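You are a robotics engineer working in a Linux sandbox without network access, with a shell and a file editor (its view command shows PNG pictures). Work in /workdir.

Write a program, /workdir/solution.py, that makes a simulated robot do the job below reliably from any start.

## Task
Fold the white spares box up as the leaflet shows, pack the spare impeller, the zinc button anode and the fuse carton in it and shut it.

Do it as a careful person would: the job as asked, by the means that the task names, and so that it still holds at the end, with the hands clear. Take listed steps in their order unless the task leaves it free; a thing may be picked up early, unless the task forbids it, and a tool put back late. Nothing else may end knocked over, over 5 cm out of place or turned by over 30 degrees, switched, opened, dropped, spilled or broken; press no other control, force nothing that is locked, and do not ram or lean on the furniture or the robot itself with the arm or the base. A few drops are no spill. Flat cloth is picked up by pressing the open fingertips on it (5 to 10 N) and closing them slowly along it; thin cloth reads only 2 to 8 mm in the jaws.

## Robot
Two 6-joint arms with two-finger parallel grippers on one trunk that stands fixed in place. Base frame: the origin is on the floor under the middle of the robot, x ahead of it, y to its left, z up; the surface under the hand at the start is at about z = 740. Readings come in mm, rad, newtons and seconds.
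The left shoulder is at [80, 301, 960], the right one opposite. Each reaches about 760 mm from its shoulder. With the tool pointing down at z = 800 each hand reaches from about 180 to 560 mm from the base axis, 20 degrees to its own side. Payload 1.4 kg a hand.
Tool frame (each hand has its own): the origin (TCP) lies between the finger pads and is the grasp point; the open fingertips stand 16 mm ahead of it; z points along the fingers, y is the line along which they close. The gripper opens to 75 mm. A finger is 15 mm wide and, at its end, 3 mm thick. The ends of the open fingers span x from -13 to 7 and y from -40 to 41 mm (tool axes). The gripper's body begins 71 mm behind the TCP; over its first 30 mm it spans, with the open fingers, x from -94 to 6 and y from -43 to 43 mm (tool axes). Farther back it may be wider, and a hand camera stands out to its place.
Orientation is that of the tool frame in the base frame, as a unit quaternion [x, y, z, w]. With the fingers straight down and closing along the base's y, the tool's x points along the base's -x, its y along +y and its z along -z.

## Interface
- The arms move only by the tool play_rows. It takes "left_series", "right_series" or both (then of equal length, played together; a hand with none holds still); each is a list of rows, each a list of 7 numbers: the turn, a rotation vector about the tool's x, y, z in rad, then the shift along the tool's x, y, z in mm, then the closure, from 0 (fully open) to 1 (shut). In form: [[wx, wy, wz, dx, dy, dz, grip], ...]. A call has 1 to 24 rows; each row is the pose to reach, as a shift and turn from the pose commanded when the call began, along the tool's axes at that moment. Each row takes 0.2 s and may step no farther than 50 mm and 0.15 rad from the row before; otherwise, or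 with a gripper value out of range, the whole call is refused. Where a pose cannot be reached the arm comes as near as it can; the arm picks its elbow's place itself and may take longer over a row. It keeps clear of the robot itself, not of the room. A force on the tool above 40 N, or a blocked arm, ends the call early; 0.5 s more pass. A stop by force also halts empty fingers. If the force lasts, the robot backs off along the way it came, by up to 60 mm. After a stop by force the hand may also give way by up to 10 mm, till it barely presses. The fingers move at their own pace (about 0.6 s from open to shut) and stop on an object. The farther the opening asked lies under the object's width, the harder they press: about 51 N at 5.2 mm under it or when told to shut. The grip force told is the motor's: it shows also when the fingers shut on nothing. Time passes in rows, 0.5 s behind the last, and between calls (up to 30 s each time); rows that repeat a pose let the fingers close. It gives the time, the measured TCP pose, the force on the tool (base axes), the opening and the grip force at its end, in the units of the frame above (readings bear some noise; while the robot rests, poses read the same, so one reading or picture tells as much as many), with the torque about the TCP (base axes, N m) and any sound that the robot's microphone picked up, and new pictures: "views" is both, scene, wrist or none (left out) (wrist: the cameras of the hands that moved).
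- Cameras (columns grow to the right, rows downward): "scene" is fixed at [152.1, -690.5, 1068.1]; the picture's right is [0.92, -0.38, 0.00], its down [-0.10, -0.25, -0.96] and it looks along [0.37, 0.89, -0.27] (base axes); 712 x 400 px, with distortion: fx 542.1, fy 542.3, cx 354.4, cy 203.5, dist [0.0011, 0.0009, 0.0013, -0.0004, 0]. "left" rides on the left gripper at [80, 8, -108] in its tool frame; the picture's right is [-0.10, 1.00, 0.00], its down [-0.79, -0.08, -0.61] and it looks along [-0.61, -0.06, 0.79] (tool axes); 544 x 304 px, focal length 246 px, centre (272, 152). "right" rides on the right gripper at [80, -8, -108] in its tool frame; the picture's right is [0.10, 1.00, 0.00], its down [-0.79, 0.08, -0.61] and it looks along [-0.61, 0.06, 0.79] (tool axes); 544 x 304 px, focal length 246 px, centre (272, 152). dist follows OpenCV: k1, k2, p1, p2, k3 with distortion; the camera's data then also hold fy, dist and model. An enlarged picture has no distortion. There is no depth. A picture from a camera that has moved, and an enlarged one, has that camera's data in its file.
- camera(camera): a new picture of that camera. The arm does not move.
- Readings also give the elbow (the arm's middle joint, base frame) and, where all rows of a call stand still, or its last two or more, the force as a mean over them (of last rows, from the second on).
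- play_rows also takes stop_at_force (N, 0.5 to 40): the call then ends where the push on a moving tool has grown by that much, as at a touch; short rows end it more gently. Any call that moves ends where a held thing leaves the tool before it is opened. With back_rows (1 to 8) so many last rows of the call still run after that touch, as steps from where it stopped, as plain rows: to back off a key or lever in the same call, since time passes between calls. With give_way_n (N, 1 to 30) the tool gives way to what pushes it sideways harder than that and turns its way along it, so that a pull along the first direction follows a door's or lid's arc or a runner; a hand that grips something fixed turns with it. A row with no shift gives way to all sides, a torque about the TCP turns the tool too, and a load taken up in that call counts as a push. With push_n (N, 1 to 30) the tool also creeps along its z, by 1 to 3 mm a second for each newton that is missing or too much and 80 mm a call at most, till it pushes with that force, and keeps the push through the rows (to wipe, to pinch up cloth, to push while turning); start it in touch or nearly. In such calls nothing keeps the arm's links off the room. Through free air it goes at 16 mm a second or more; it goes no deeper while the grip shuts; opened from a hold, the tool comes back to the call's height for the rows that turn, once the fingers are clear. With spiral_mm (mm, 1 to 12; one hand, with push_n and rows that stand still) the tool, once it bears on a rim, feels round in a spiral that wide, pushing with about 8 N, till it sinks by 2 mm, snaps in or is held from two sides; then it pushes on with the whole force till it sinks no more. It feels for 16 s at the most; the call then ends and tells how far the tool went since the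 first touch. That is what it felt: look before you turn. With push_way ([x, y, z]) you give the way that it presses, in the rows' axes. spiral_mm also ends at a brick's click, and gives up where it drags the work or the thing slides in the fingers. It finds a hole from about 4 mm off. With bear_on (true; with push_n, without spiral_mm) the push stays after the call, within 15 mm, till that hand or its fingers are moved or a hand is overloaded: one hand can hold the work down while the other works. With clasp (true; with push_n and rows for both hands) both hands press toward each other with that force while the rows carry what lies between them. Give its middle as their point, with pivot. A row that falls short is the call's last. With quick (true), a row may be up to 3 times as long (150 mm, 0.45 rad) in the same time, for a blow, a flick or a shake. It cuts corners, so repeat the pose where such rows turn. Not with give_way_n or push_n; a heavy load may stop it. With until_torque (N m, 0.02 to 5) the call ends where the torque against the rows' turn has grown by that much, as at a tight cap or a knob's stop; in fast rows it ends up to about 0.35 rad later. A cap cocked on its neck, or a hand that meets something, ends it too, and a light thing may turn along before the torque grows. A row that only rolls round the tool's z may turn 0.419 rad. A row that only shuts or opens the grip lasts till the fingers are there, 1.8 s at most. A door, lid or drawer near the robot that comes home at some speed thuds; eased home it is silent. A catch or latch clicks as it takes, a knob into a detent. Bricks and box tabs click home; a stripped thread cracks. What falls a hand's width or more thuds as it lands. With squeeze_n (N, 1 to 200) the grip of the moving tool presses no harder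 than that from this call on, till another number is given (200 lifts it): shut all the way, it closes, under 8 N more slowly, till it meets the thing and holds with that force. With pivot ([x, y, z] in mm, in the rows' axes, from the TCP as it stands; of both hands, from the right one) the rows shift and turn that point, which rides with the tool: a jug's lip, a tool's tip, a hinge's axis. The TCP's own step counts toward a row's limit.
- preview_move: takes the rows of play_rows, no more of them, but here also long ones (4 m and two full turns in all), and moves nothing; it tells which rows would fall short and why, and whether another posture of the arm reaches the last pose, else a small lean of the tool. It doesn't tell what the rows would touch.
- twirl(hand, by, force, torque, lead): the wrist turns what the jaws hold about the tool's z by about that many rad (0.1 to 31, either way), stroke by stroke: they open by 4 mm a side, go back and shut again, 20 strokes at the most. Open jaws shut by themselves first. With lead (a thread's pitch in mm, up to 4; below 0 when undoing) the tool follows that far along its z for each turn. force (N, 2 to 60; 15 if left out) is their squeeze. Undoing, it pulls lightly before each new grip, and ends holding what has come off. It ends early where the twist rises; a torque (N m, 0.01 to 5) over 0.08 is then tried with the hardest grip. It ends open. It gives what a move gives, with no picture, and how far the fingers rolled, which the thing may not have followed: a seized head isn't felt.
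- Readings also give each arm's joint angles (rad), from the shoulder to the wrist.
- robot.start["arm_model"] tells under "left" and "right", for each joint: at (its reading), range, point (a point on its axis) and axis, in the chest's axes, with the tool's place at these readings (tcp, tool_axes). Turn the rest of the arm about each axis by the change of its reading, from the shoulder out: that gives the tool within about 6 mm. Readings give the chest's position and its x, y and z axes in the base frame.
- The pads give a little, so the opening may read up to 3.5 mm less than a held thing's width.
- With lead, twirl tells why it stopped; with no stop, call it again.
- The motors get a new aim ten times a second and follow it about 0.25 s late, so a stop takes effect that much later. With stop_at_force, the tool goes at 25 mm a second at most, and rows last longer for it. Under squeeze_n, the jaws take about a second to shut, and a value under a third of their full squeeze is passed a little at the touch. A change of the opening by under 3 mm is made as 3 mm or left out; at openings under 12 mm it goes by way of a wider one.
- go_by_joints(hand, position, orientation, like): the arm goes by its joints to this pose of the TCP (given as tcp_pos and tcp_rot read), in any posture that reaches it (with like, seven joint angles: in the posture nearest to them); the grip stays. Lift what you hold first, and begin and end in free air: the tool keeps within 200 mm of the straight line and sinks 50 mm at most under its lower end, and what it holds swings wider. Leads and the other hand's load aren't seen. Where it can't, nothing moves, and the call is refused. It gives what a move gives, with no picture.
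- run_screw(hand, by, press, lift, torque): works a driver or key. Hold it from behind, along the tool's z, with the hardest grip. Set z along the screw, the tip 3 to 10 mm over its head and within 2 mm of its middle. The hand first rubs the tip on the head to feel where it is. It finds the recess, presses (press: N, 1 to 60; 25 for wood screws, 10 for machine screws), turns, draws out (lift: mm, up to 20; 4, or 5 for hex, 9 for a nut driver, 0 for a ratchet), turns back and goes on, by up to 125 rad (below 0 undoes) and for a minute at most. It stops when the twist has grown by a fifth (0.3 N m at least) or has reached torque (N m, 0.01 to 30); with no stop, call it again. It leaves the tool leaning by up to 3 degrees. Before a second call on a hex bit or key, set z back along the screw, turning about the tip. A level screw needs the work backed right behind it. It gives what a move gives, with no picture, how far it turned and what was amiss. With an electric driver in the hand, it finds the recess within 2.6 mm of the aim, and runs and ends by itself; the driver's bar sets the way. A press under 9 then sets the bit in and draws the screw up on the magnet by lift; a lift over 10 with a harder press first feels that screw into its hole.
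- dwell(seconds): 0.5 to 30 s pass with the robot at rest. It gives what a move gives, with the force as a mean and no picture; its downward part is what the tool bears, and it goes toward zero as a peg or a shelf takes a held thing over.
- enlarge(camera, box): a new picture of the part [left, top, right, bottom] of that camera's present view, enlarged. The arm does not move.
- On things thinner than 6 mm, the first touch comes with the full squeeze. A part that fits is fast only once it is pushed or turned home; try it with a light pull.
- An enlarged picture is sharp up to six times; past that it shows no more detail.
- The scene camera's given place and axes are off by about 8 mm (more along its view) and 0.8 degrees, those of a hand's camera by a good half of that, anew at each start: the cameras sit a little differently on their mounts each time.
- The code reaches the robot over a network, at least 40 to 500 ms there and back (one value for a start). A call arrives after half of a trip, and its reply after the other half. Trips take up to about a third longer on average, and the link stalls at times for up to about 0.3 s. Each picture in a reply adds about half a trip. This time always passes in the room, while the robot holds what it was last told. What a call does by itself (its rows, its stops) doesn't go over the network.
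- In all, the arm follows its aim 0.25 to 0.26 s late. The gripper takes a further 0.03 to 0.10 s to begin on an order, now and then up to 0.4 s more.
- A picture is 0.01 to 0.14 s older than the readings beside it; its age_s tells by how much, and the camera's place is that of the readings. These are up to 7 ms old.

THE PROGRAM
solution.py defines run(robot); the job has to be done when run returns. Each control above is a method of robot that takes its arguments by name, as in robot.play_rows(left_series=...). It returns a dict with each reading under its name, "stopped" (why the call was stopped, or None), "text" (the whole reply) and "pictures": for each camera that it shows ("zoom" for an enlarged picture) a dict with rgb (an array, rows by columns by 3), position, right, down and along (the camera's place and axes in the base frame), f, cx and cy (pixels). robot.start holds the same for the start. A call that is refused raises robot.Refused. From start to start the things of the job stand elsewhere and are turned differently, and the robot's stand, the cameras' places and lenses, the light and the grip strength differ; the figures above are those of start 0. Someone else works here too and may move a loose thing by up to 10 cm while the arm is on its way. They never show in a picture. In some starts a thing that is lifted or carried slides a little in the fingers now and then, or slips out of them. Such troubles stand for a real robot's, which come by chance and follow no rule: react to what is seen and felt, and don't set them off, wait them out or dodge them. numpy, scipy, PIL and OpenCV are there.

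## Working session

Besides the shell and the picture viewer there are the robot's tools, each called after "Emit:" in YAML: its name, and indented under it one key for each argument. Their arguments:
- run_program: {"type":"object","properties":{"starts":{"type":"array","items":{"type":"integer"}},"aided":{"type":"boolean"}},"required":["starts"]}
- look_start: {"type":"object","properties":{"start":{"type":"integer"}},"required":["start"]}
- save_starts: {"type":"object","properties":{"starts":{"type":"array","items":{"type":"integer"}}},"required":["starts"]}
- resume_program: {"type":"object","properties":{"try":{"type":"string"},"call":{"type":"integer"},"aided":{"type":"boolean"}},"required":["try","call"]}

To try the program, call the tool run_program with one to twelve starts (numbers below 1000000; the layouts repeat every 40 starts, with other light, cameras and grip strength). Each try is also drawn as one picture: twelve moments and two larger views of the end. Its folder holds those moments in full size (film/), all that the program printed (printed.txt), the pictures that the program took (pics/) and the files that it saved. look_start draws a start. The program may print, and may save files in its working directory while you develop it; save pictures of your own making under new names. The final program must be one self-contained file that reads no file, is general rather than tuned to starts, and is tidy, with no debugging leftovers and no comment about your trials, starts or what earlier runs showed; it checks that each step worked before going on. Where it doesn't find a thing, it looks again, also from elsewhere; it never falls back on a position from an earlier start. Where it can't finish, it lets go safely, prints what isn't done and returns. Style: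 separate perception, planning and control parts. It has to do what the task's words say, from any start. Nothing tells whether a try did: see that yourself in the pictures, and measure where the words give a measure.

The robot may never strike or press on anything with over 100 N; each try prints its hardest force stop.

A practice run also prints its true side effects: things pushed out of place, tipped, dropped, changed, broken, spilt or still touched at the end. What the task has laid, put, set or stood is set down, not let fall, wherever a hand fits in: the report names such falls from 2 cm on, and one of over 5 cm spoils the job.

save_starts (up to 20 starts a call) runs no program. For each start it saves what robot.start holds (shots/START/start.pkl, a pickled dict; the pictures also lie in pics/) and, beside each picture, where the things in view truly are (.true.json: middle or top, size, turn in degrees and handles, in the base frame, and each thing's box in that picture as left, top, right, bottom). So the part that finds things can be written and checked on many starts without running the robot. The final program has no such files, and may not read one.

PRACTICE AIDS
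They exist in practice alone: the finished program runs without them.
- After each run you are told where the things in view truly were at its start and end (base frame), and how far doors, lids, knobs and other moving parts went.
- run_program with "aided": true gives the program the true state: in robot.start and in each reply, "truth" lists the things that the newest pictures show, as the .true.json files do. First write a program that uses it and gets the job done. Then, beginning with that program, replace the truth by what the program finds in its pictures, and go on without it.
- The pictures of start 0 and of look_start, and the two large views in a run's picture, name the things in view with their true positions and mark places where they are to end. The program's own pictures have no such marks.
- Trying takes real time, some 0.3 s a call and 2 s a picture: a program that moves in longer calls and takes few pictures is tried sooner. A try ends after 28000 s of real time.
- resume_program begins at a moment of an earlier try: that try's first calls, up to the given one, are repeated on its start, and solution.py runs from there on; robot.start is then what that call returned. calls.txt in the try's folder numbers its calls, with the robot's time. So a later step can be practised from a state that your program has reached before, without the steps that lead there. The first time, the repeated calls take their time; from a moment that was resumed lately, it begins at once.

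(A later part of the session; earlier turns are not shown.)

```bash
cd /workdir; cat src/e_planc.py; cat src/f_control.py
```

```text
# ----- The order of the steps, and where the box has to lie for them ----------

# holder: the arguments of hold_floor, or None for a grip on the front wall; plan(box, earlier tries) gives a script.
Step = collections.namedtuple("Step", "what site holder plan ranges")


def procedure(box):
    """The leaflet's steps; each is done when the creases' angles are within these ranges."""
    front, lid, signs = box.front_hand, box.lid_hand, (box.far, -box.far)
    steps = [Step("raise the sides", "tray", (lid, 35, 35, 22), lambda box, again, s=s: raise_side(box, s, 4 + again),
                  {"side" + ends(s): (35, 120), "front ear" + ends(s): (-40, BENT_EAR)}) for s in signs]
    steps += [Step("raise the sides", "tray", (lid, 55, 41, 22), lambda box, again, s=s: press_side(box, s),
                   {"side" + ends(s): (81, 120)}) for s in signs]
    steps += [Step(f"fold the {end} ears in", "tray", (holder, 115, 35, 18),
                   lambda box, again, end=end, s=s: fold_ear(box, end, s, 34 + 8 * again), {f"{end} ear{ends(s)}": (70, 120)})
              for end, holder in (("front", lid), ("back", front)) for s in signs]
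    steps += [Step("raise the front wall", "tray", (lid, 58, 41, 22), lambda box, again: raise_front(box, 4 + again / 2), {"front": (25, 120)}),
              Step("lock the inner wall", "tray", (lid, 58, 41, 22), lambda box, again: roll_over(box), {"top": (80, 100), "inner": (80, 100)}),
              Step("raise the back wall and the lid", "lid", None, lambda box, again: raise_lid(box), {"back": (24, 100)})]
    steps += [Step("fold the wings", "wing" + ends(s), None, lambda box, again, s=s: fold_wing(box, s), {"wing" + ends(s): (80, 120)})
              for s in signs[::-1]]
    return steps + [Step("fold the flap", "flap", None, lambda box, again: fold_flap(box), {"flap": (55, 120)})]


def holding(box, holder):
    return hold_front(box) if holder is None else hold_floor(box, *holder)


class Site:
    """Rates the places of the box for a group of scripts, by the room (mm) that the tightest pose leaves."""

    AMPLE = 24.0

    def __init__(self, box, models):
        self.box, self.models, self.poses, self.body = box, models, [], np.zeros((0, 3))

    def add(self, rehearsal, script):
        back = inverse(rehearsal.place)
        for hand, T, width in script.poses():
            if not self.poses or np.max(gap(back @ T, self.poses[-1][1])) > 8:
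                self.poses.append((hand, back @ T, width))
        self.body = np.vstack([self.body, *box_hulls(np.eye(4), rehearsal.angles)])

    def rate(self, place, to_beat=-np.inf):
        box = self.box
        floor = carry(place, [(*corner, 0) for corner in PANELS["floor"][3]])
        worst = min(self.AMPLE, 0.5 * (box.table.inset(floor).min() + 45), leaflet_distance(box.leaflet, carry(place, self.body)).min())
        for k, (hand, T, width) in enumerate(self.poses):
            if worst <= to_beat:
                self.poses.insert(0, self.poses.pop(max(k - 1, 0)))
                break
            room = box.clearances(hand, place @ T, width, {})
            worst = min(worst, 4 * (np.degrees(self.models[hand].joints_for(place @ T)[1]) - 1.5), room["beam"], room["leaflet"])
        return worst

    def choose(self, near):
        """Settle on the best place; of equally good ones, on the nearest to this one."""
        side, square = np.sign(near[0, 0]), 90 - 90 * np.sign(near[0, 0])
        grid = [on_table(x, -side * y, square + yaw) for x in range(330, 471, 14) for y in range(-80, 181, 20) for yaw in range(-24, 25, 6)]
        self.place, self.score = near, -np.inf

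        def consider(places):
            for place in places:
                score = self.rate(place, self.score + 0.3)
                if score > self.score + 0.3:
                    self.place, self.score = place, score

        consider(sorted(grid, key=lambda place: np.dot(gap(place, near), (1, 3))))
        for step in (8, 4, 4, 2):
            consider([on_table(*(np.r_[self.place[:2, 3], yaw_of(self.place)] + step * np.array(move) * (1, 1, 0.4)))
                      for move in itertools.product((0, -1, 1), repeat=3)])
        return self.place

    def will_do(self, place, earlier_tries):
        return self.rate(place) > min(self.score - 3, 6) - 1.5 * earlier_tries

    def footprint(self):
        """The points near the table that the box and the hands take up."""
        points = np.vstack([self.body, *(carry(T, np.vstack(hand_points(width))[::5]) for _, T, width in self.poses)])
        return carry(self.place, points[points[:, 2] < 40])


def plan_sites(box, models):
    """Rehearse the whole job and find a place for each group of steps."""
    rehearsal = copy.copy(box)
    rehearsal.angles, sites = dict(box.angles), collections.defaultdict(lambda: Site(box, models))

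    def rehearse(site, script):
        sites[site].add(rehearsal, script)
        rehearsal.angles.update(script.result)

    for step in procedure(box):
        rehearse(step.site, holding(rehearsal, step.holder))
        rehearse(step.site, step.plan(rehearsal, 0))
        if "inner" in step.ranges:
            rehearse(step.site, press_wall_top(rehearsal))
    for plan in (stop_in_front, crease_lid, straddle_lid, leave_stop, tuck_flap, onto_lid):
        rehearse("shut", plan(rehearsal))
    place = box.place
    for site in sites.values():
        place = site.choose(place)
    return dict(sites)


def pitched(azimuth, pitch):
    """A tool pointing down, with its camera toward the azimuth and its top leant that way."""
    return turn(Z, azimuth) @ turn(Y, pitch) @ axes(-Z, X)


def slack(box, model, T, width, other=None, touching=()):
    """The least room that a pose near the table leaves, beyond the margins."""
    room = np.degrees(model.joints_for(T)[1])
    if room < 2:
        return 4 * (room - 2) - 20
    panels = {name: (P, 0.0) for name, P in panel_poses(box.place, box.angles).items() if name not in touching}
    found = box.clearances(model.hand, T, width, panels, other)
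    return min(4 * (room - 2), *(c + 8 * (name in panels or name == "spares") for name, c in found.items() if name != "table"))


def drag(box, models, target, force=12.0):
    """Scripts in which both hands press on flat card and slide it toward the target (if they can), and where it should get to."""
    spots = {box.front_hand: (("front", 103), ("inner", 160), ("floor", 45), ("floor", -10)),
             box.lid_hand: (("lid", -205), ("back", -103), ("floor", -45), ("lid", -250))}
    flat = [name for name, P in panel_poses(box.place, box.angles).items() if P[2, 2] > 0.998]
    travel = np.linalg.norm(carry(target, BLANK_RIM[0]) - carry(box.place, BLANK_RIM[0]), axis=1).max()

    def press(hand, part, others):
        """The hand's poses along the way, if there are any."""
        options = itertools.product(range(4), (0, -55, 55), (0, 15, 28, 40), (0, 45, -45, 90, -90))
        for k, u, pitch, azimuth in sorted(options, key=lambda o: np.abs(o) @ (20, 0.2, 0.5, 0.1)):
            panel, v = spots[hand][k]
            point = carry(inverse(box.place), box.spot(u, v, CARD))
            points = np.array([carry(blend(box.place, target, s), point) for s in np.linspace(0, part, 4 + int(part * travel / 6))])
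            rot = pitched(azimuth_of(arm_base(hand) - points.mean(0)) + azimuth, pitch)
            way = [placed(rot, (6 * (pitch > 0), 0, 16), p) for p in points]
            if panel in flat and box.table.inset(points).min() > 15 and all(
                    slack(box, models[hand], way[i], 0, others and (others[i], 0), flat) > 0 for i in (0, -1, len(way) // 2)):
                return way
        return None

    for part in min(1.15, 230 / travel) * np.array([1, 0.6, 0.3]):
        first = press(box.front_hand, part, None)
        second = first and press(box.lid_hand, part, first)
        if second:
            scripts = Script(box.front_hand), Script(box.lid_hand), Script(box.lid_hand)
            for script, way in zip(scripts, (first, second)):
                script.reach(shifted(way[0], 12 * Z), SHUT, 15)
            for script, aims, step, insist in (
                    (scripts[1], lambda way: [way[0], Aim(way[0], -force * Z)], 5, None),
                    (scripts[1], lambda way: [Aim(B, force * (0.35 * unit(B[:3, 3] - A[:3, 3] + 1e-3 * Z) - Z)) for A, B in zip(way, way[1:])], 9, SIDEWAYS),
                    (scripts[2], lambda way: [Aim(way[-1], -force * Z)] * 2 + [way[-1], shifted(way[-1], 25 * Z)], 8, None)):
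                script.move(aims(second), step, aims(first), insist=insist)
            return scripts, blend(box.place, target, 0.87 * part)
    return (), box.place


# ----- Carrying the spares ------------------------------------------------------

HOVER = 65.0
Transfer = collections.namedtuple("Transfer", "name hand take put origin place")


def grasp_pose(at, azimuth, pitch):
    """The fingers on either side of a spare that stands at this point, just clear of what it stands on."""
    T = placed(pitched(azimuth, pitch), (-3, 0, 8), at + 12 * Z)
    return shifted(T, (at[2] + 1 - carry(T, FINGER)[:, 2].min()) * Z)


def before_taking(T):
    return backed(T, HOVER)


def before_putting(T):
    return shifted(T, HOVER * Z)


def plan_transfer(box, models, name, place, target, along=None, hands=HANDS):
    """The easiest way to carry a spare to a point, with the hand's camera along a given line if need be; or None."""
    found = []
    for hand, pitch in itertools.product(hands, (0, 10, 20, 30, 41, 50, -12, -20, -28)):
        def easiest(at, azimuths, width, above):
            rated = []
            for azimuth, cost in azimuths:
                T = grasp_pose(at, azimuth, pitch)
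                room = min(slack(box, models[hand], A, width, touching=["floor"]) for A in (T, above(T)))
                if room > 0:
                    rated.append((cost - 3 * min(room, 6), azimuth))
            return min(rated, default=None)

        def any_way(at):
            return [(azimuth_of(arm_base(hand) - at) + a, 0.1 * abs(a)) for a in (0, 25, -25, 50, -50, 75, -75, 100, -100)]

        def lined_up(yaw, skews):
            return [(yaw + flip + a, abs(a)) for flip in (0, 180) for a in skews]

        at = place[:3, 3]
        take = easiest(at, lined_up(yaw_of(place), (0, 12, -12, 24, -24)) if name == "carton" else any_way(at), OPENING, before_taking)
        put = take and easiest(target, any_way(target) if along is None else
                               lined_up(azimuth_of(along), [0] if name == "carton" else (0, 20, -20)), SPARES[name].width + 10, before_putting)
        if put:
            found.append((max(0.5 * pitch, -2 * pitch) + take[0] + put[0], Transfer(name, hand, grasp_pose(at, take[1], pitch), grasp_pose(target, put[1], pitch),
                                                                   place, pose(turn(Z, put[1]), target))))
    return min(found, key=lambda f: f[0])[1] if found else None


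def followed(transfer, place):
    """The transfer for a spare that lies a little off the place that it was planned for, or None if that is too far."""
    shift, twist = place[:3, 3] - transfer.origin[:3, 3], wrap(2 * (yaw_of(place) - yaw_of(transfer.origin))) / 2
    if np.linalg.norm(shift) > 15 or abs(twist) > 10:
        return None
    motion = shifted(about(transfer.origin[:3, 3], turn(Z, twist)), shift)
    return transfer._replace(take=motion @ transfer.take, origin=motion @ transfer.origin)


def along_sight(camera, point, rise):
    """The shift of a point seen from this camera, if what it lies on turns out to be higher by so much."""
    ray = point - camera[:3, 3]
    return ray * rise / ray[2]


def free_spots(box, bench, name, place, taken):
    """Bare points of the table, out of the way of the taken points and in easy reach, the handiest first."""
    radius, bare = SPARES[name].radius, (bench.share("table") > 0.5) | on_blank(carry(inverse(bench.blank), bench.points), 12)
    for other, at in {**box.spares, name: place}.items():
        bare |= spare_distance(other, at, bench.points.reshape(-1, 3)).reshape(bare.shape) < 25
    bare = cv2.blur(bare.astype(np.float32), (2 * int(radius / bench.CELL) + 3,) * 2) > 0.85
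    points = bench.points[::4, ::4][bare[::4, ::4]]
    points = points[(box.table.inset(points) > radius + 10) & (leaflet_distance(box.leaflet, points) > radius + 25)]
    room = cdist(points[:, :2], taken[:, :2]).min(1) - radius - 25
    for at in box.spares.values():
        room = np.minimum(room, np.linalg.norm(points - at[:3, 3], axis=1) - radius - 85)
    reach = np.min([np.linalg.norm(points - arm_base(hand) * (1, 1, 0) - TABLE * Z, axis=1) for hand in HANDS], 0)
    cost = (np.maximum(np.abs(reach - 380) - 80, 0) + 0.2 * np.linalg.norm(points - place[:3, 3], axis=1)
            - np.minimum(room, 40) - np.minimum(box.table.inset(points) - radius, 50))
    return points[room > 0][np.argsort(cost[room > 0])]


# =============================================================================
# Control
# =============================================================================

DRAG = np.radians([0.2, 0.45, 0.35, 0.3, 0.3, 0.3])  # how far friction leaves each joint behind
FIRM = 30.0  # N, as the motors read it


class Arms:
    """Moves the hands to true poses, and keeps track of what the motors were told."""

    def __init__(self, robot):
        self.robot, self.reply = robot, robot.start
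        self.model = {h: ArmModel(h, robot.start) for h in HANDS}
        self.told = {h: self.joints(h) for h in HANDS}
        self.wanted = {h: self.joints(h) for h in HANDS}
        self.push = {h: NO_PUSH for h in HANDS}
        self.grip = {h: closure(self.width(h)) for h in HANDS}
        self.trim = {h: np.zeros(6) for h in HANDS}
        self.lead = {h: np.zeros(6) for h in HANDS}
        self.scene_pose, self.clicks, self.adrift, self.carried = None, 0, set(), None

    def joints(self, hand):
        return joints_read(hand, self.reply)

    def width(self, hand):
        return self.reply[hand + "_grip_width"]

    def at(self, hand):
        """The true pose of the tool."""
        return self.model[hand].tool(self.joints(hand))

    def goal(self, hand):
        """The true pose that the tool is to have."""
        return self.model[hand].tool(self.wanted[hand])

    def hands(self):
        return {hand: (self.at(hand), self.width(hand)) for hand in HANDS}

    def felt(self, hand):
        """The force that the fingertip exerts, from how far the soft joints have given way."""
        give = self.told[hand] - self.trim[hand] - self.joints(hand)
        spring = tip_jacobian(hand, self.joints(hand)).T / STIFFNESS[:, None]
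        return np.linalg.lstsq(spring / DRAG[:, None], give / DRAG, rcond=None)[0]

    def orders(self, hand, rows):
        """Rows of [joints, push, closure, motor angles, lead], allowing for the joints' give and friction."""
        lead, before = self.lead[hand], self.wanted[hand]
        out = [(before, self.push[hand], self.grip[hand], self.told[hand], lead)]
        for q, push, grip in rows:
            lead, before = np.clip(lead + 4 * (q - before), -DRAG, DRAG), q
            give = tip_jacobian(hand, q).T @ push / STIFFNESS if push.any() else 0.0
            out.append((q, push, grip, np.clip(q + self.trim[hand] + lead + give, JOINT_LOW + 0.004, JOINT_HIGH - 0.004), lead))
        return out

    def in_steps(self, series):
        """The orders for the hands, with rows put in wherever a step would be too long."""
        length = max(map(len, series.values()))
        orders = {h: self.orders(h, rows + rows[-1:] * (length - len(rows))) for h, rows in series.items()}
        out = {h: [] for h in orders}
        for i in range(length):
            for count in range(1, 200):
                parts = {h: [[a + (b - a) * k / count for a, b in zip(*rows[i:i + 2])] for k in range(count + 1)]
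                         for h, rows in orders.items()}
                poses = [[forward(h, row[3]) for row in part] for h, part in parts.items()]
                if all(d < 40 and a < 7 for way in poses for d, a in map(gap, way, way[1:])):
                    break
            for hand, part in parts.items():
                out[hand] += [(*row[:2], orders[hand][i + 1][2], *row[3:]) for row in part[1:]]
        return out

    def send(self, orders, options):
        """Play the rows of one call; returns how many of them were played."""
        arguments = {}
        for hand, rows in orders.items():
            back = inverse(forward(hand, self.told[hand]))
            steps = [(back @ forward(hand, row[3]), row[2]) for row in rows]
            arguments[hand + "_series"] = [[*map(float, spin_of(D[:3, :3])), *map(float, D[:3, 3]), float(grip)] for D, grip in steps]
        self.reply = self.robot.play_rows(**arguments, **options)
        text = self.reply["text"]
        self.clicks += sum(line.count("click") for line in text.split("\n") if line.startswith("heard"))
        short = {hand: (float(far), np.degrees(float(angle))) for hand, far, angle in
                 re.findall(r"(\w+) hand out of reach.*?short by ([\d.]+) mm and ([\d.]+) rad", text)}
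        done = min([len(rows), *map(int, re.findall(r"(?:stopped in |\()row (\d+)", text))])
        for hand, rows in orders.items():
            told = ([self.told[hand]] + [row[3] for row in rows])[max(done - 1, 0)]
            self.wanted[hand], self.push[hand], self.grip[hand], self.told[hand], self.lead[hand] = rows[max(done - 1, 0)]
            if hand in short:
                step = np.array(gap(forward(hand, told), forward(hand, self.told[hand])))
                missing = min(1.0, np.dot(short[hand], (1, 4)) / (step @ (1, 4) + 1e-6)) * (self.told[hand] - told)
                self.told[hand], self.wanted[hand] = self.told[hand] - missing, self.wanted[hand] - missing
                self.adrift.add(hand)
        if any(far > 8 or angle > 4 for far, angle in short.values()) and not self.reply["stopped"]:
            raise Hitch(f"the {' and '.join(short)} arm cannot get there")
        return done

    def take_up(self, hand):
        """Go on from where the hand has truly got to."""
        self.told[hand] = self.wanted[hand] = self.joints(hand)
        self.push[hand], self.lead[hand] = NO_PUSH, np.zeros(6)
        self.adrift.add(hand)

    def anchor(self, hand):
        """Name the pose of a hand in free air afresh, after the robot has changed it by itself."""
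        T = forward(hand, self.told[hand])
        try:
            self.reply = self.robot.go_by_joints(hand=hand, position=T[:3, 3].tolist(), like=list(self.reply[hand + "_joint angles"]),
                                                 orientation=Rotation.from_matrix(T[:3, :3]).as_quat().tolist())
            self.adrift.discard(hand)
        except self.robot.Refused:
            pass

    def play(self, series, **options):
        """Play {hand: [(joints, push, closure)]}."""
        orders = self.in_steps(series)
        length = len(next(iter(orders.values())))
        size = -(-length // -(-length // 24))
        done = self.send({h: rows[:size] for h, rows in orders.items()}, options)
        if self.reply["stopped"]:
            self.after_stop(self.reply["stopped"], series)
            done = min(done, length - 1)
        if done < length:
            self.play({h: [row[:3] for row in rows[done:]] for h, rows in orders.items()}, **options)

    def after_stop(self, reason, moving):
        """A stop slackens both arms. If it was harmless, let the hand that holds the work press again, if need be less."""
        holders = {h: (self.wanted[h], self.push[h] * (0.85 if f"({h} hand)" in reason else 1), self.grip[h])
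                   for h in HANDS if h not in moving and self.push[h].any()}
        for hand in HANDS:
            self.take_up(hand)
        let_card_go = "left the tool" in reason and not self.carried
        if not let_card_go and not any(f"({h} hand)" in reason and -push[2] > 11 for h, (_, push, _) in holders.items()):
            raise Hitch(reason)
        for hand, hold in holders.items():
            self.press_again(hand, *hold)

    def press_again(self, hand, q, push, grip):
        try:
            self.play({hand: [(q, s * push, grip) for s in (0, 0.3, 0.6, 0.85, 1, 1)]})
        except Hitch:
            if np.linalg.norm(push) < 14:
                raise
            self.press_again(hand, q, 0.85 * push, grip)

    def line(self, hand, aims, step):
        """Rows along straight lines through the aims (plain poses mean no push)."""
        here, push, grip, rows = self.goal(hand), self.push[hand], self.grip[hand], []
        for aim in map(as_aim, aims):
            grip = grip if aim.grip is None else aim.grip
            distance, angle = gap(here, aim.T)
            change = np.linalg.norm(aim.push - push)
            count = int(max(1, np.ceil(distance / step + change / 3), np.ceil(angle / min(6.0, 2 + step / 2) + change / 3)))
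            for s in np.arange(1, count + 1) / count:
                rows.append((self.model[hand].joints_for(blend(here, aim.T, s))[0], push + s * (aim.push - push), grip))
            here, push = aim.T, aim.push
        return rows

    def move(self, ways, step=30.0, **options):
        self.play({h: self.line(h, w, step) for h, w in ways.items()}, **options)

    def swing(self, hand, route, grip, still=3):
        """Go through a list of joint angles, straight in the joints, and come to rest."""
        self.play({hand: [(q, NO_PUSH, grip) for q in route + route[-1:] * still]})
        if hand in self.adrift:
            self.anchor(hand)

    def ease(self, hand):
        """Lessen a lasting push, if it reads near the force at which the robot stops."""
        over = np.linalg.norm(self.reply[hand + "_wrist_force"]) - FIRM
        if over > 1 and self.push[hand].any():
            self.play({hand: [(self.wanted[hand], self.push[hand] * max(0.5, 1 - over / FIRM), self.grip[hand])] * 2})

    def wait(self, seconds):
        self.reply = self.robot.dwell(seconds=seconds)

    def settle(self, *hands, within=1.0, tries=3):
        """Trim the orders until the tools in free air truly are where they should be."""
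        for _ in range(tries):
            off = [h for h in hands if gap(self.at(h), self.goal(h))[0] > within]
            if not off:
                return
            for hand in off:
                self.trim[hand] = np.clip(self.trim[hand] + 0.9 * (self.wanted[hand] - self.joints(hand)), -0.03, 0.03)
            self.play({h: [(self.wanted[h], self.push[h], self.grip[h])] * 2 for h in off})

    def catch_up(self, hands, along):
        """Push harder along these axes while the work holds the hands back."""
        for _ in range(4):
            lags = {hand: (self.goal(hand) - self.at(hand))[:3, 3] * along for hand in hands}
            if max(map(np.linalg.norm, lags.values())) < 2.5:
                return
            self.move({hand: [Aim(self.goal(hand), self.push[hand] + np.clip(0.2 * lag, -2, 2))] * 3 for hand, lag in lags.items()})

    def picture(self, camera):
        """A new picture, with the robot itself masked."""
        picture = Picture(self.robot.camera(camera=camera)["pictures"][camera], camera)
        if camera != "scene":
            picture.joints = solve_arm(camera, picture.pose @ inverse(self.model[camera].mount))[0]
        self.situate(picture)
        picture.hidden = picture.covered(robot_hulls(self.hands(), camera), 4)
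        return picture

    def situate(self, picture):
        """Give a picture the true pose of its camera, as well as that is known now."""
        if picture.camera == "scene":
            picture.pose = picture.pose if self.scene_pose is None else self.scene_pose
        else:
            model = self.model[picture.camera]
            picture.pose = model.tool(picture.joints) @ model.camera_mount()
```

```bash
cd /workdir; cat src/e_plan.py; cat dev/h.py; cat b.sh
```

```text
# =============================================================================
# Planning
# =============================================================================

BEAM = (np.array([-100.0, -440.0, 795.0]), np.array([165.0, 440.0, 860.0]))
SHOULDER = 80.0  # the radius of a ball that holds an arm's first joints
PARK = {hand: np.array([SIDE[hand] * 0.9, 0.0, 1.6, 1.4, 0.0, 0.0]) for hand in HANDS}


def make_finger():
    points = []
    for z in (16, 12, 8, 3, -3, -10, -17, -24, -32, -40, -48, -58):
        far = np.interp(-z, [-16, 0, 21, 32, 41, 47], [-6, -19, -40, -56, -75, -95])
        thick = np.interp(-z, [-16, 10, 50], [3, 6, 22.5])
        points += [(x, y, z) for x in np.linspace(far, 6.5, int((6.5 - far) / 9) + 2) for y in (0, thick)]
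    return np.array(points)


FINGER = make_finger()
PALM_PARTS = [box_surface((-95, -44, -100), (7, 44, -60), 14), box_surface((-76, -32, -190), (-12, 32, -100), 22),
              box_surface((66, -21, -129), (94, 21, -101), 14), box_surface((-12, -8, -135), (66, 8, -115), 16)]
PALM = np.vstack(PALM_PARTS)


def hand_points(width):
    """Points on the fingers and on the rest of the hand, in the tool's axes."""
    finger = FINGER + (0, width / 2, 0)
    return np.vstack([finger, finger * (1, -1, 1)]), PALM


# Balls that fill the arm: (link, distance along it, distance off it on the outside of the bend, radius).
ARM_BALLS = np.array([(0, 87, 0, 50), (0, 140, 0, 45), (0, 200, 0, 45), (0, 263, 0, 60), (1, 60, 20, 40), (1, 105, 26, 36), (1, 150, 26, 36),
                      (1, 200, 16, 42), (1, 254, 0, 51), (2, 35, -6, 41), (2, 75, 7, 38), (2, 72, 40, 36), (2, 72, 66, 37)])


def arm_balls(hand, T):
    """Centres and radii of the balls that fill the arm behind the hand."""
    q = solve_arm(hand, T)[0]
    joints, link = arm_chain(hand, q)[0], ARM_BALLS[:, 0]
    along = np.diff(joints, axis=0) / np.array([[UPPER_ARM], [FOREARM], [WRIST]])
    off = np.cross(along, (-np.sin(q[0]), np.cos(q[0]), 0))
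    return joints[link] + ARM_BALLS[:, 1:2] * along[link] + ARM_BALLS[:, 2:3] * off[link], ARM_BALLS[:, 3]


def robot_hulls(hands, camera):
    """Point sets whose hulls cover what a camera can see of the robot."""
    ball = box_surface((-1, -1, -1), (1, 1, 1), 1)
    ball /= np.linalg.norm(ball, axis=1)[:, None]
    hulls = [box_surface(*BEAM, 40)]
    for hand, (T, width) in hands.items():
        finger = FINGER + (0, width / 2, 0)
        parts = [part * (1, side, 1) for side in (1, -1) for part in (finger[finger[:, 2] >= -10], finger[finger[:, 2] <= -10])]
        parts.append(box_surface((-95, -width / 2 - 27, -80), (4, width / 2 + 27, -52), 14))
        hulls += [carry(T, part) for part in parts + PALM_PARTS[:1 if hand == camera else 4]]
        if hand != camera:
            balls = [arm_base(hand) - 100 * Z + 60 * ball] + [centre + (radius + 8) * ball for centre, radius in zip(*arm_balls(hand, T))]
            hulls += [np.vstack(pair) for pair in zip(balls, balls[1:])]
    return hulls


def hands_apart(poses, widths):
    """The least distance between the two arms."""
    clouds = []
    for hand in HANDS:
        points = carry(poses[hand], np.vstack(hand_points(widths[hand]))[::3])
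        centres, radii = arm_balls(hand, poses[hand])
        clouds.append((np.vstack([points, centres]), np.r_[np.zeros(len(points)), radii]))
    (a, ra), (b, rb) = clouds
    return float((cdist(a, b) - ra[:, None] - rb).min())


MARGIN = {"beam": 24.0, "table": 10.0, "leaflet": 18.0, "spares": 10.0, "arm": 40.0}


def spare_distance(name, place, points):
    points, hull = carry(inverse(place), points), SPARES[name].hull
    if name == "carton":
        return box_distance(points, hull.min(0), hull.max(0))
    return np.maximum(np.linalg.norm(points[:, :2], axis=1) - SPARES[name].radius, points[:, 2] - hull[:, 2].max())


def placed(rot, tool_point, at):
    return pose(rot, at - rot @ np.asarray(tool_point, float))


def backed(T, by):
    return shifted(T, -by * T[:3, 2])


def ends(sign):
    return "+" if sign > 0 else "-"


class Layout:
    """Where the box and the things around it are, and the poses that follow from that."""

    def __init__(self, place):
        self.angles, self.leaflet, self.table = dict.fromkeys(CREASES, 0.0), None, None
        self.spares, self.load, self.locked = {}, dict.fromkeys(HANDS, np.zeros((0, 3))), ()
        self.otherwise = {}  # the other angles that the creases worked since the last look may have
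        self.packed = set()
        self.set_place(place)

    def set_place(self, place):
        """u points away from the robot across the box, v from the lid to the front wall."""
        self.spares.update({name: place @ inverse(self.place) @ self.spares[name] for name in self.packed})
        self.place, self.far = place, int(np.sign(place[0, 0]))
        self.u, self.v = self.far * place[:3, 0], -place[:3, 1]
        self.front_hand, self.lid_hand = HANDS if self.v[1] > 0 else HANDS[::-1]

    def spot(self, u, v, z):
        return self.place[:3, 3] + u * self.u + v * self.v + z * Z

    def tilt(self, camera, lean_u=0.0, lean_v=0.0):
        """A tool pointing down with its camera to that side, its top then leant along u and v."""
        return turn(np.cross(Z, self.v), lean_v) @ turn(np.cross(Z, self.u), lean_u) @ axes(-Z, camera)

    def panel(self, name, **changes):
        return panel_poses(self.place, {**self.angles, **changes})[name]

    def loose(self):
        """The creases that have been bent and are not locked."""
        return [name for name in CREASES if abs(self.angles[name]) > 3 and name not in self.locked]

    def panels(self):
        """Each panel's pose, and how far from there it may truly be."""
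        hulls, sway = box_hulls(self.place, self.angles), np.zeros(len(PANELS))
        for name, doubt in {**dict.fromkeys(self.loose(), 2), **dict.fromkeys(self.otherwise, 7)}.items():
            bent = box_hulls(self.place, {**self.angles, name: self.angles[name] + doubt})
            sway = np.hypot(sway, [np.linalg.norm(a - b, axis=1).max() for a, b in zip(hulls, bent)])
        return {name: (P, far) for (name, P), far in zip(panel_poses(self.place, self.angles).items(), sway)}

    def clearances(self, hand, T, width, panels, other=None):
        """How far an arm keeps from each obstacle, beyond the margin that it needs."""
        points = carry(T, np.vstack([*hand_points(width), self.load[hand]]))
        centres, radii = arm_balls(hand, T)
        shoulder = np.r_[np.linalg.norm(points - arm_base(hand), axis=1) - SHOULDER, np.full(len(radii), np.inf)]
        points, radii = np.vstack([points, centres]), np.r_[np.zeros(len(points)), radii]
        found = {"beam": np.minimum(box_distance(points, *BEAM), shoulder), "table": points[:, 2] - TABLE}
        if self.leaflet is not None:
            found["leaflet"] = leaflet_distance(self.leaflet, points)
        if self.spares:
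            found["spares"] = np.min([spare_distance(name, place, points) for name, place in self.spares.items()], 0)
        found.update({name: panel_distance(name, P, points) - sway for name, (P, sway) in panels.items()})
        out = {name: float((d - radii).min()) - MARGIN.get(name, 10.0) for name, d in found.items()}
        if other is not None:
            out["arm"] = hands_apart({hand: T, opposite(hand): other[0]}, {hand: width, opposite(hand): other[1]}) - MARGIN["arm"]
        return out

    def route(self, model, start, goal, width, other):
        """Joint angles to pass through from start to goal, as clear of everything as the two ends allow."""
        panels = self.panels()
        tools = [model.tool(q) for q in (start, goal)]
        at_ends = [self.clearances(model.hand, T, width, panels, other) for T in tools]
        known = {}

        def leg(a, b):
            key = a.tobytes() + b.tobytes()
            if key not in known:
                worst = 0.0
                for q in np.linspace(a, b, 3 + int(np.abs(b - a).max() / 0.07))[1:]:
                    T = model.tool(q)
                    away = [0.15 * gap(T, end)[0] for end in tools]
                    for name, c in self.clearances(model.hand, T, width, panels, other).items():
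                        worst = min(worst, c - min(0.0, *(e[name] + d - 2 for e, d in zip(at_ends, away))))
                known[key] = worst
            return known[key]

        def stops(T):
            poses = [backed(T, 50), shifted(T, 60 * Z), shifted(backed(T, 40), 60 * Z), shifted(T, 120 * Z)]
            return [[]] + [[q] for q, room in map(model.joints_for, poses) if room > 0]

        def cost(way):
            return sum(np.abs(b - a).max() + 0.2 for a, b in zip(way, way[1:]))

        chance = np.random.default_rng(0)
        middles = [np.clip((start + goal) / 2 + chance.normal([0, -0.25, -0.1, 0, 0, 0], 0.3), JOINT_LOW + 0.05, JOINT_HIGH - 0.05)
                   for _ in range(12)]
        ways = [[start, *a, *m, *b, goal] for a in stops(tools[0]) for b in stops(tools[1])
                for m in [[]] + [[q] for q in middles + [PARK[model.hand]]]]
        best, best_score = None, -np.inf
        for way in sorted(ways, key=cost):
            score = 0.0
            for a, b in zip(way, way[1:]):
                score = min(score, leg(a, b)) if score > best_score else score
            if score > best_score:
                best, best_score = way, score
            if best_score >= 0:
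                break
        self.tight = best_score
        return best[1:]

    def blank_views(self, model, seed):
        """Joint angles, varied in every joint, from which the hand's camera looks at the flat blank."""
        chance, other = np.random.default_rng(seed), opposite(model.hand)
        parked = forward(other, PARK[other]), OPENING
        for _ in range(6000):
            at = carry(self.place, chance.uniform((-90, -170, 70), (70, 270, 160)))
            azimuth = azimuth_of(at - arm_base(model.hand))
            pitch, lean, roll = chance.uniform((-50, -35, -100), (20, 35, 100))
            T = pose(turn(Z, azimuth) @ turn(Y, pitch) @ turn(X, lean) @ turn(Z, roll) @ DOWN, at)
            camera = T @ model.mount
            if camera[2, 2] > -0.6 or camera[2, 3] < TABLE + 150:
                continue
            x, y, _ = carry(inverse(self.place), camera[:3, 3] + camera[:3, 2] * (TABLE - camera[2, 3]) / camera[2, 2])
            q, room = model.joints_for(T)
            if abs(x) < 90 and -110 < y < 240 and room > 0.12:
                if min(self.clearances(model.hand, T, OPENING, {}, parked).values()) > 35:
                    yield q

    def viewpoint(self, model, target, panels, other, distance, pitch, azimuth, lean, aside=0.0):
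        """Joint angles at which the hand's camera has the target in view, if the arm has room there."""
        rot = turn(Z, azimuth_of(arm_base(model.hand) - target) + azimuth) @ turn(Y, pitch) @ turn(X, lean) @ axes(-Z, X)
        T = placed(rot, carry(model.mount, distance * unit((aside, -0.15, 1))), target)
        q, room = model.joints_for(T)
        if room > 0.05:
            room = self.clearances(model.hand, T, OPENING, panels, other)
            if min(room.values()) > 8 and room["arm"] > 18:
                return q
        return None

    def plain_view(self, model, target, distance, other):
        """The steepest and plainest viewpoint, or None."""
        options = itertools.product((-40, -25, -10, 5, 20), (0, 30, -30, 60, -60, 90, -90), (0, 18, -18))
        panels = self.panels()
        views = (self.viewpoint(model, target, panels, other, distance, *option)
                 for option in sorted(options, key=lambda o: abs(o[0] + 28) + 0.4 * abs(o[1]) + abs(o[2])))
        return next((q for q in views if q is not None), None)

    def blind(self, picture):
        """The pixels where the table cannot show, the box and the spares aside."""
        return picture.hidden | picture.covered([leaflet_hull(self.leaflet)], 3) | (1 - picture.covered([self.table.hull], 0))

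    def behind_spares(self, picture):
        return picture.covered([carry(at, SPARES[name].hull) for name, at in self.spares.items()], 8)

    def box_view(self, model, hands, subject, pictures):
        """Joint angles from which the hand's camera would add most to what these pictures tell of the box."""
        hand, hulls = model.hand, dict(zip(PANELS, box_hulls(self.place, self.angles)))
        doubt = Doubt(BoxShape(self.place, self.angles), subject, self.loose(), pictures)
        middle, chance, views = hulls["floor"].mean(0) + 15 * Z, np.random.default_rng(len(pictures)), []
        aim, panels = np.vstack([hulls[name] for name in subject or PANELS]).mean(0) - middle, self.panels()
        for k in range(3000):
            q = self.viewpoint(model, middle + chance.uniform(0, 0.7) * aim, panels, hands[opposite(hand)],
                               *chance.uniform((200, -45, -110, -30, -0.4), (290 + k / 30, 20, 110, 30, 0.4)))
            if q is not None and all(p.camera != hand or np.abs(p.joints - q).max() > 0.4 for p in pictures):
                views.append(q)
            if len(views) == 45:
                break

        def rating(q):
            picture = copy.copy(model.lens)
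            picture.pose = model.tool(q) @ model.camera_mount()
            picture.hidden = picture.covered(robot_hulls({**hands, hand: (model.tool(q), OPENING)}, hand), 4)
            picture.blind = self.blind(picture) | self.behind_spares(picture)
            return np.square(doubt.left(picture)).sum()

        return min(views, key=rating, default=None)


# ---------------- development harness ----------------
import pickle, os, sys, time, types, traceback, gzip
np.set_printoptions(precision=1, suppress=True, linewidth=220)
TRIES = 2; RESUME = None; UNTIL = None; TRUST = False
_LOG = open('log.txt', 'w')
def log(*a): print(*a, file=_LOG, flush=True)
_m = types.ModuleType('sol'); sys.modules['sol'] = _m
def _export():
    for k, v in list(globals().items()):
        if isinstance(v, type) and not v.__module__.startswith(('scipy', 'numpy')): v.__module__ = 'sol'; setattr(_m, k, v)
CENTRES={'':('floor',(0,0)),'right back ear':('back ear+',(123,102.6)),'left back ear':('back ear-',(-123,102.6)),'right lid wing':('wing+',(112.3,204.6)),'left lid wing':('wing-',(-112.3,204.6)),'back wall':('back',(0,103.2)),'right side':('side+',(123.1,0)),'left side':('side-',(-123.1,0)),'lid':('lid',(0,201.3)),'inner wall':('inner',(0,-162.5)),'wall top':('top',(0,-133.1)),'front wall':('front',(0,-103.2)),'lid flap':('flap',(0,294.7)),'right front ear':('front ear+',(123,-102.5)),'left front ear':('front ear-',(-123,-102.5))}
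ITEMS={'spare impeller':'impeller','zinc button anode':'anode','fuse carton':'carton'}
def short(k): return k.replace(' ear','E').replace('front','f').replace('back','b').replace('side','s').replace('wing','w').replace('inner','in')
class Truth:
    def __init__(s): s.B=None; s.ang=dict.fromkeys(CREASES,0.0); s.W=np.eye(4); s.items={}; s.fresh=set(); s.tilt=0
    def update(s,L):
        T={t['name'].replace('white spares box','').strip():t for t in L}
        for k,n in ITEMS.items():
            if k in T: s.items[n]=(T[k]['centre'],T[k].get('yaw',0),T[k].get('tilt',0))
        if '' in T:
            s.tilt=T[''].get('tilt',0)
            s.B=on_table(*T['']['centre'][:2],T['']['yaw'])
        fresh={CENTRES[k][0] for k,t in T.items() if 'now' in t and k in CENTRES}
        for k,t in T.items():
            if 'now' in t and k in CENTRES: s.ang[CENTRES[k][0]]=t['now']
        s.fresh|=fresh
        seen=[(CENTRES[k],t['centre']) for k,t in T.items() if k in CENTRES]
        if len(seen)>2 and s.B is not None:
            free=[n for n in('back','lid','side+','side-','front','top') if n not in fresh]
            x0=np.r_[s.B[:2,3],yaw_of(s.B),[s.ang[n] for n in free]]
            def f(x):
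                P=panel_poses(on_table(*x[:3]),{**s.ang,**dict(zip(free,x[3:]))})
                return np.r_[np.concatenate([carry(P[n],[*c,1.5])-q for (n,c),q in seen]),0.05*(x-x0)]
            s.B=on_table(*least_squares(f,x0).x[:3])
class Counted:
    def __init__(s,robot,calls=0): s.inner=robot; s.calls=calls; s.start=robot.start; s.Refused=robot.Refused; s.truth=Truth()
    def __getattr__(s,n):
        f=getattr(s.inner,n)
        def g(**k):
            s.calls+=1; r=f(**k)
            if n=='camera' and r.get('truth'): s.truth.update(r['truth'])
            for l in r.get('text','').split('\n'):
                if l and not re.match(r' *(clock|left_|right_|chest|left joints|right joints|stops so far)',l) and n not in('camera','enlarge'): log('   TEXT',s.calls,l.replace('hand out of reach, approached as far as the arm can','OOR').replace('the arm would meet','meets').replace('(the readings are from after the stop); the commanded pose is now the measured one','')[:170])
            return r
        return g
def pl(T): return f"({T[0,3]:.0f},{T[1,3]:.0f},{yaw_of(T):.1f})"
def angs(a,keys=None): return ' '.join(f"{short(k)}={v:.0f}" for k,v in a.items() if (abs(v)>2.5 if keys is None else k in keys))
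def wrap_method(cls,name):
    def deco(f):
        old=getattr(cls,name); setattr(cls,name,lambda self,*a,**k:f(old,self,*a,**k)); return f
    return deco
LOOKS=[]
_locate_box=locate_box
def locate_box(pictures,place,angles,before,loose):
    st=_locate_box(pictures,place,angles,before,loose); LOOKS.append((list(pictures),place,dict(angles),dict(before),st)); return st
@wrap_method(Job,'set_down')
def _sd(old,j,T,place):
    if LOOKS and len(LOOKS[-1][0])==1: f=LOOKS[-1][4]; log('  glance',j.arms.robot.calls,f"mis {f.misfit():.2f}",np.array(gap(f.shape.place,j.place)))
    old(j,T,place)
def slim(p):
    q=copy.copy(p); q.classes=None; return q
@wrap_method(Worker,'look')
def _look(old,j,hands,subject=(),doubt=1.0):
    r=j.arms.robot; t=r.truth; t.fresh=set(); LOOKS.clear(); t0=time.process_time()
    try: old(j,hands,subject,doubt)
    finally:
        if LOOKS:
            pics,place,angles,bef,fit=LOOKS[-1]; st=fit.shape; s=f"  look {r.calls} {hands[0][0]}{len(pics)} {pl(st.place)} mis {fit.misfit():.2f} d{Doubt(st,subject,j.loose(),pics).left().max():.1f} {angs(st.angles,subject)} [{time.process_time()-t0:.0f}s]"
            if t.B is not None:
                D=inverse(t.W@t.B)@st.place; s+=f" err({D[0,3]:.1f},{D[1,3]:.1f},{yaw_of(D):.1f}) "+' '.join(f"{short(k)}:{st.angles[k]:.0f}/{t.ang[k]:.0f}" for k in CREASES if k in t.fresh and(abs(st.angles[k]-t.ang[k])>3.5 or k in subject))+(f' tilt{t.tilt}' if t.tilt else '')
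            log(s)
            with gzip.open(f'look{r.calls:04d}.pkl.gz','wb',compresslevel=1) as f: pickle.dump(dict(pics=[slim(p) for p in pics],pal=j.palettes,place=place,angles=angles,before=bef,state=(st.place,st.angles),B=None if t.B is None else t.W@t.B,ang=dict(t.ang),fresh=set(t.fresh)),f)
    if TRUST and t.B is not None: j.set_place(t.W@t.B); j.angles.update({k:t.ang[k] for k in t.fresh})
@wrap_method(Worker,'travel')
def _travel(old,j,hand,q,grip=None):
    old(j,hand,q,grip)
    if j.tight<-1: log('   tight route',hand,round(j.tight),j.arms.robot.calls)
@wrap_method(Worker,'see_spares')
def _see(old,j,p,*x):
    f=old(j,p,*x); t=j.arms.robot.truth
    with gzip.open(f'spare{j.arms.robot.calls:04d}.pkl.gz','wb',compresslevel=1) as g: pickle.dump(dict(pic=slim(p),pal=j.palettes,place=j.place,angles=dict(j.angles),packed=set(j.packed),found=f,spares=dict(j.spares),true={n:(carry(t.W,v[0]),v[1],v[2]) for n,v in t.items.items()}),g)
    log('  spares',j.arms.robot.calls,p.camera[0],*[f"{n}{pl(j.spares[n])}"+(f" err{(j.spares[n][:3,3]-carry(t.W,t.items[n][0]))[:2]}" if n in t.items else '') for n in f]); return f
@wrap_method(Worker,'perform')
def _perform(old,j,script):
    c=j.arms.robot.calls
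    try: old(j,script)
    finally: log('  script',getattr(script,'name',''),f"{c}-{j.arms.robot.calls}",f"w{j.arms.width(script.hand):.1f}")
_sinit=Script.__init__
def _named(self,*a,**k): _sinit(self,*a,**k); self.name=sys._getframe(1).f_code.co_name
Script.__init__=_named
_print=print
def print(*a,**k):
    _print(*a,**k)
    if not k: _print('  PRINT',*a,file=_LOG,flush=True)
@wrap_method(Arms,'ease')
def _ease(old,a,h):
    f=np.array(a.reply[h+'_wrist_force']); old(a,h); log('   hold reads',f,'->',np.array(a.reply[h+'_wrist_force']),'push',a.push[h])
@wrap_method(Job,'grasp')
def _grasp(old,j,name,plan):
    tr=old(j,name,plan); log('  grasp',name,j.arms.robot.calls,tr and (tr.hand,pl(tr.take),round(np.degrees(np.arccos(-tr.take[2,2]))),'->',pl(tr.put),round(j.arms.width(tr.hand),1))); return tr
@wrap_method(Job,'calibrate')
def _cal(old,j,hand,count):
    c=j.arms.robot.calls; p=old(j,hand,count); t=j.arms.robot.truth
    if t.B is not None: t.W=j.place@inverse(t.B)
    log('  calibrate',hand,f"{c}-{j.arms.robot.calls}",pl(j.place),'true',t.B is not None and pl(t.B),'misfit',round(j.calibration.solve(1),2),'tips',j.calibration.fingertips.get(hand) is not None); return p
SENT=[]; PEEK=[]; SPLIT=[0]
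def peek(a,tag=''):
    r=a.robot; t=r.truth; t.fresh=set()
    for c in PEEK[0]: r.camera(camera=c)
    log('    peek',r.calls,tag,pl(t.W@t.B),' '.join(f"{short(k)}={t.ang[k]:.1f}" for k in PEEK[1] if k in t.fresh),f'tilt{t.tilt}' if t.tilt else '',*[f"{h[0]}:d{(a.at(h)-a.goal(h))[:3,3].round().astype(int)} r{np.degrees(spin_of((inverse(a.goal(h))@a.at(h))[:3,:3])).round().astype(int)} f{a.felt(h).round().astype(int)} w{a.width(h):.1f} g{a.reply[h+'_gripper_force']:.0f}" for h in PEEK[2]])
@wrap_method(Arms,'move')
def _move(old,a,ways,*x,**k):
    if PEEK and SPLIT[0] and len(ways)==1:
        (h,w),=ways.items()
        for i in range(0,len(w),SPLIT[0]): old(a,{h:w[i:i+SPLIT[0]]},*x,**k); peek(a)
        return
    old(a,ways,*x,**k)
    if PEEK: peek(a)
@wrap_method(Arms,'send')
def _send(old,a,orders,o):
    try: return old(a,orders,o)
    finally: SENT.append((a.robot.calls,{h:(a.at(h),a.goal(h),a.felt(h),a.width(h),a.push[h],np.array(a.reply[h+'_wrist_force'])) for h in HANDS},list(orders)))
def checkpoint(j,k):
    r=j.arms.robot; reply=j.arms.reply; j.arms.robot=None; j.arms.reply={k:v for k,v in reply.items() if k not in('pictures','truth')}
    try:
        with gzip.open(f'stage{k:02d}.pkl.gz','wb',compresslevel=1) as f: pickle.dump((j,r.calls,r.truth),f)
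    finally: j.arms.robot=r; j.arms.reply=reply
def run(robot):
    _export(); first=0
    if RESUME:
        opts=[(f,pickle.load(gzip.open(f))) for f in ['/workdir/runs/%s/stage%02d.pkl.gz'%x for x in RESUME]]
        name,(job,calls,truth)=min(opts,key=lambda o:abs(o[1][0].arms.reply['clock']-robot.start['clock'])+100*np.abs(np.array(o[1][0].arms.reply['left_joint angles'])-robot.start['left_joint angles']).sum())
        log('resumed',name); job.__dict__.setdefault('packed',set())
        pass; job.arms.robot=Counted(robot,calls); job.arms.robot.truth=truth; job.arms.reply=robot.start; job.__dict__.setdefault('locked',()); job.arms.__dict__.setdefault('carried',None); first=int(name.split('stage')[1][:2])+1
        keep=job.angles; job.angles=dict.fromkeys(CREASES,0.0); job.sites=plan_sites(job,job.models); job.angles=keep
        log('  sites',' | '.join(f"{n} {pl(s.place)}={s.score:.0f}" for n,s in job.sites.items()))
    else: job=Job(Arms(Counted(robot)))
    r=job.arms.robot; what='start'
    try:
        for k,(what,action) in enumerate(job.stages()):
            if k<first: continue
            if UNTIL is not None and k>UNTIL: break
            log(f"STAGE {k} {what} call {r.calls} clock {job.arms.reply['clock']:.0f} {time.strftime('%H:%M:%S')}"); job.persist(action,TRIES)
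            if k==0: log('  leaflet',pl(job.leaflet),'table',yaw_of(job.table.place),job.table.low,job.table.high,' | '.join(f"{n} {pl(s.place)}={s.score:.0f}" for n,s in job.sites.items()))
            checkpoint(job,k); log('  saved',k,r.calls)
        else: print('ALL DONE',r.calls); log('ALL DONE',angs(job.angles),'TRUE',angs(r.truth.ang))
        if UNTIL is None: job.withdraw()
    except Exception as e:
        print('FAILED',what,r.calls,repr(e)[:200]); log('FAILED',what,traceback.format_exc()[-900:])
    pickle.dump(SENT,open('sent.pkl','wb'))
@wrap_method(Job,'feel_table')
def _feel(old,j,h,T):
    r=old(j,h,T); log('   felt table',j.arms.robot.calls,(j.arms.at(h)-T)[:3,3],j.arms.felt(h)); return r
#!/bin/bash
# ./b.sh            -> clean solution ; ./b.sh dev/x.py ... -> with dev harness
cd /workdir; cat $(LC_ALL=C ls src/[a-z]_*.py) "$@" > solution.py; python3 -m py_compile solution.py
```

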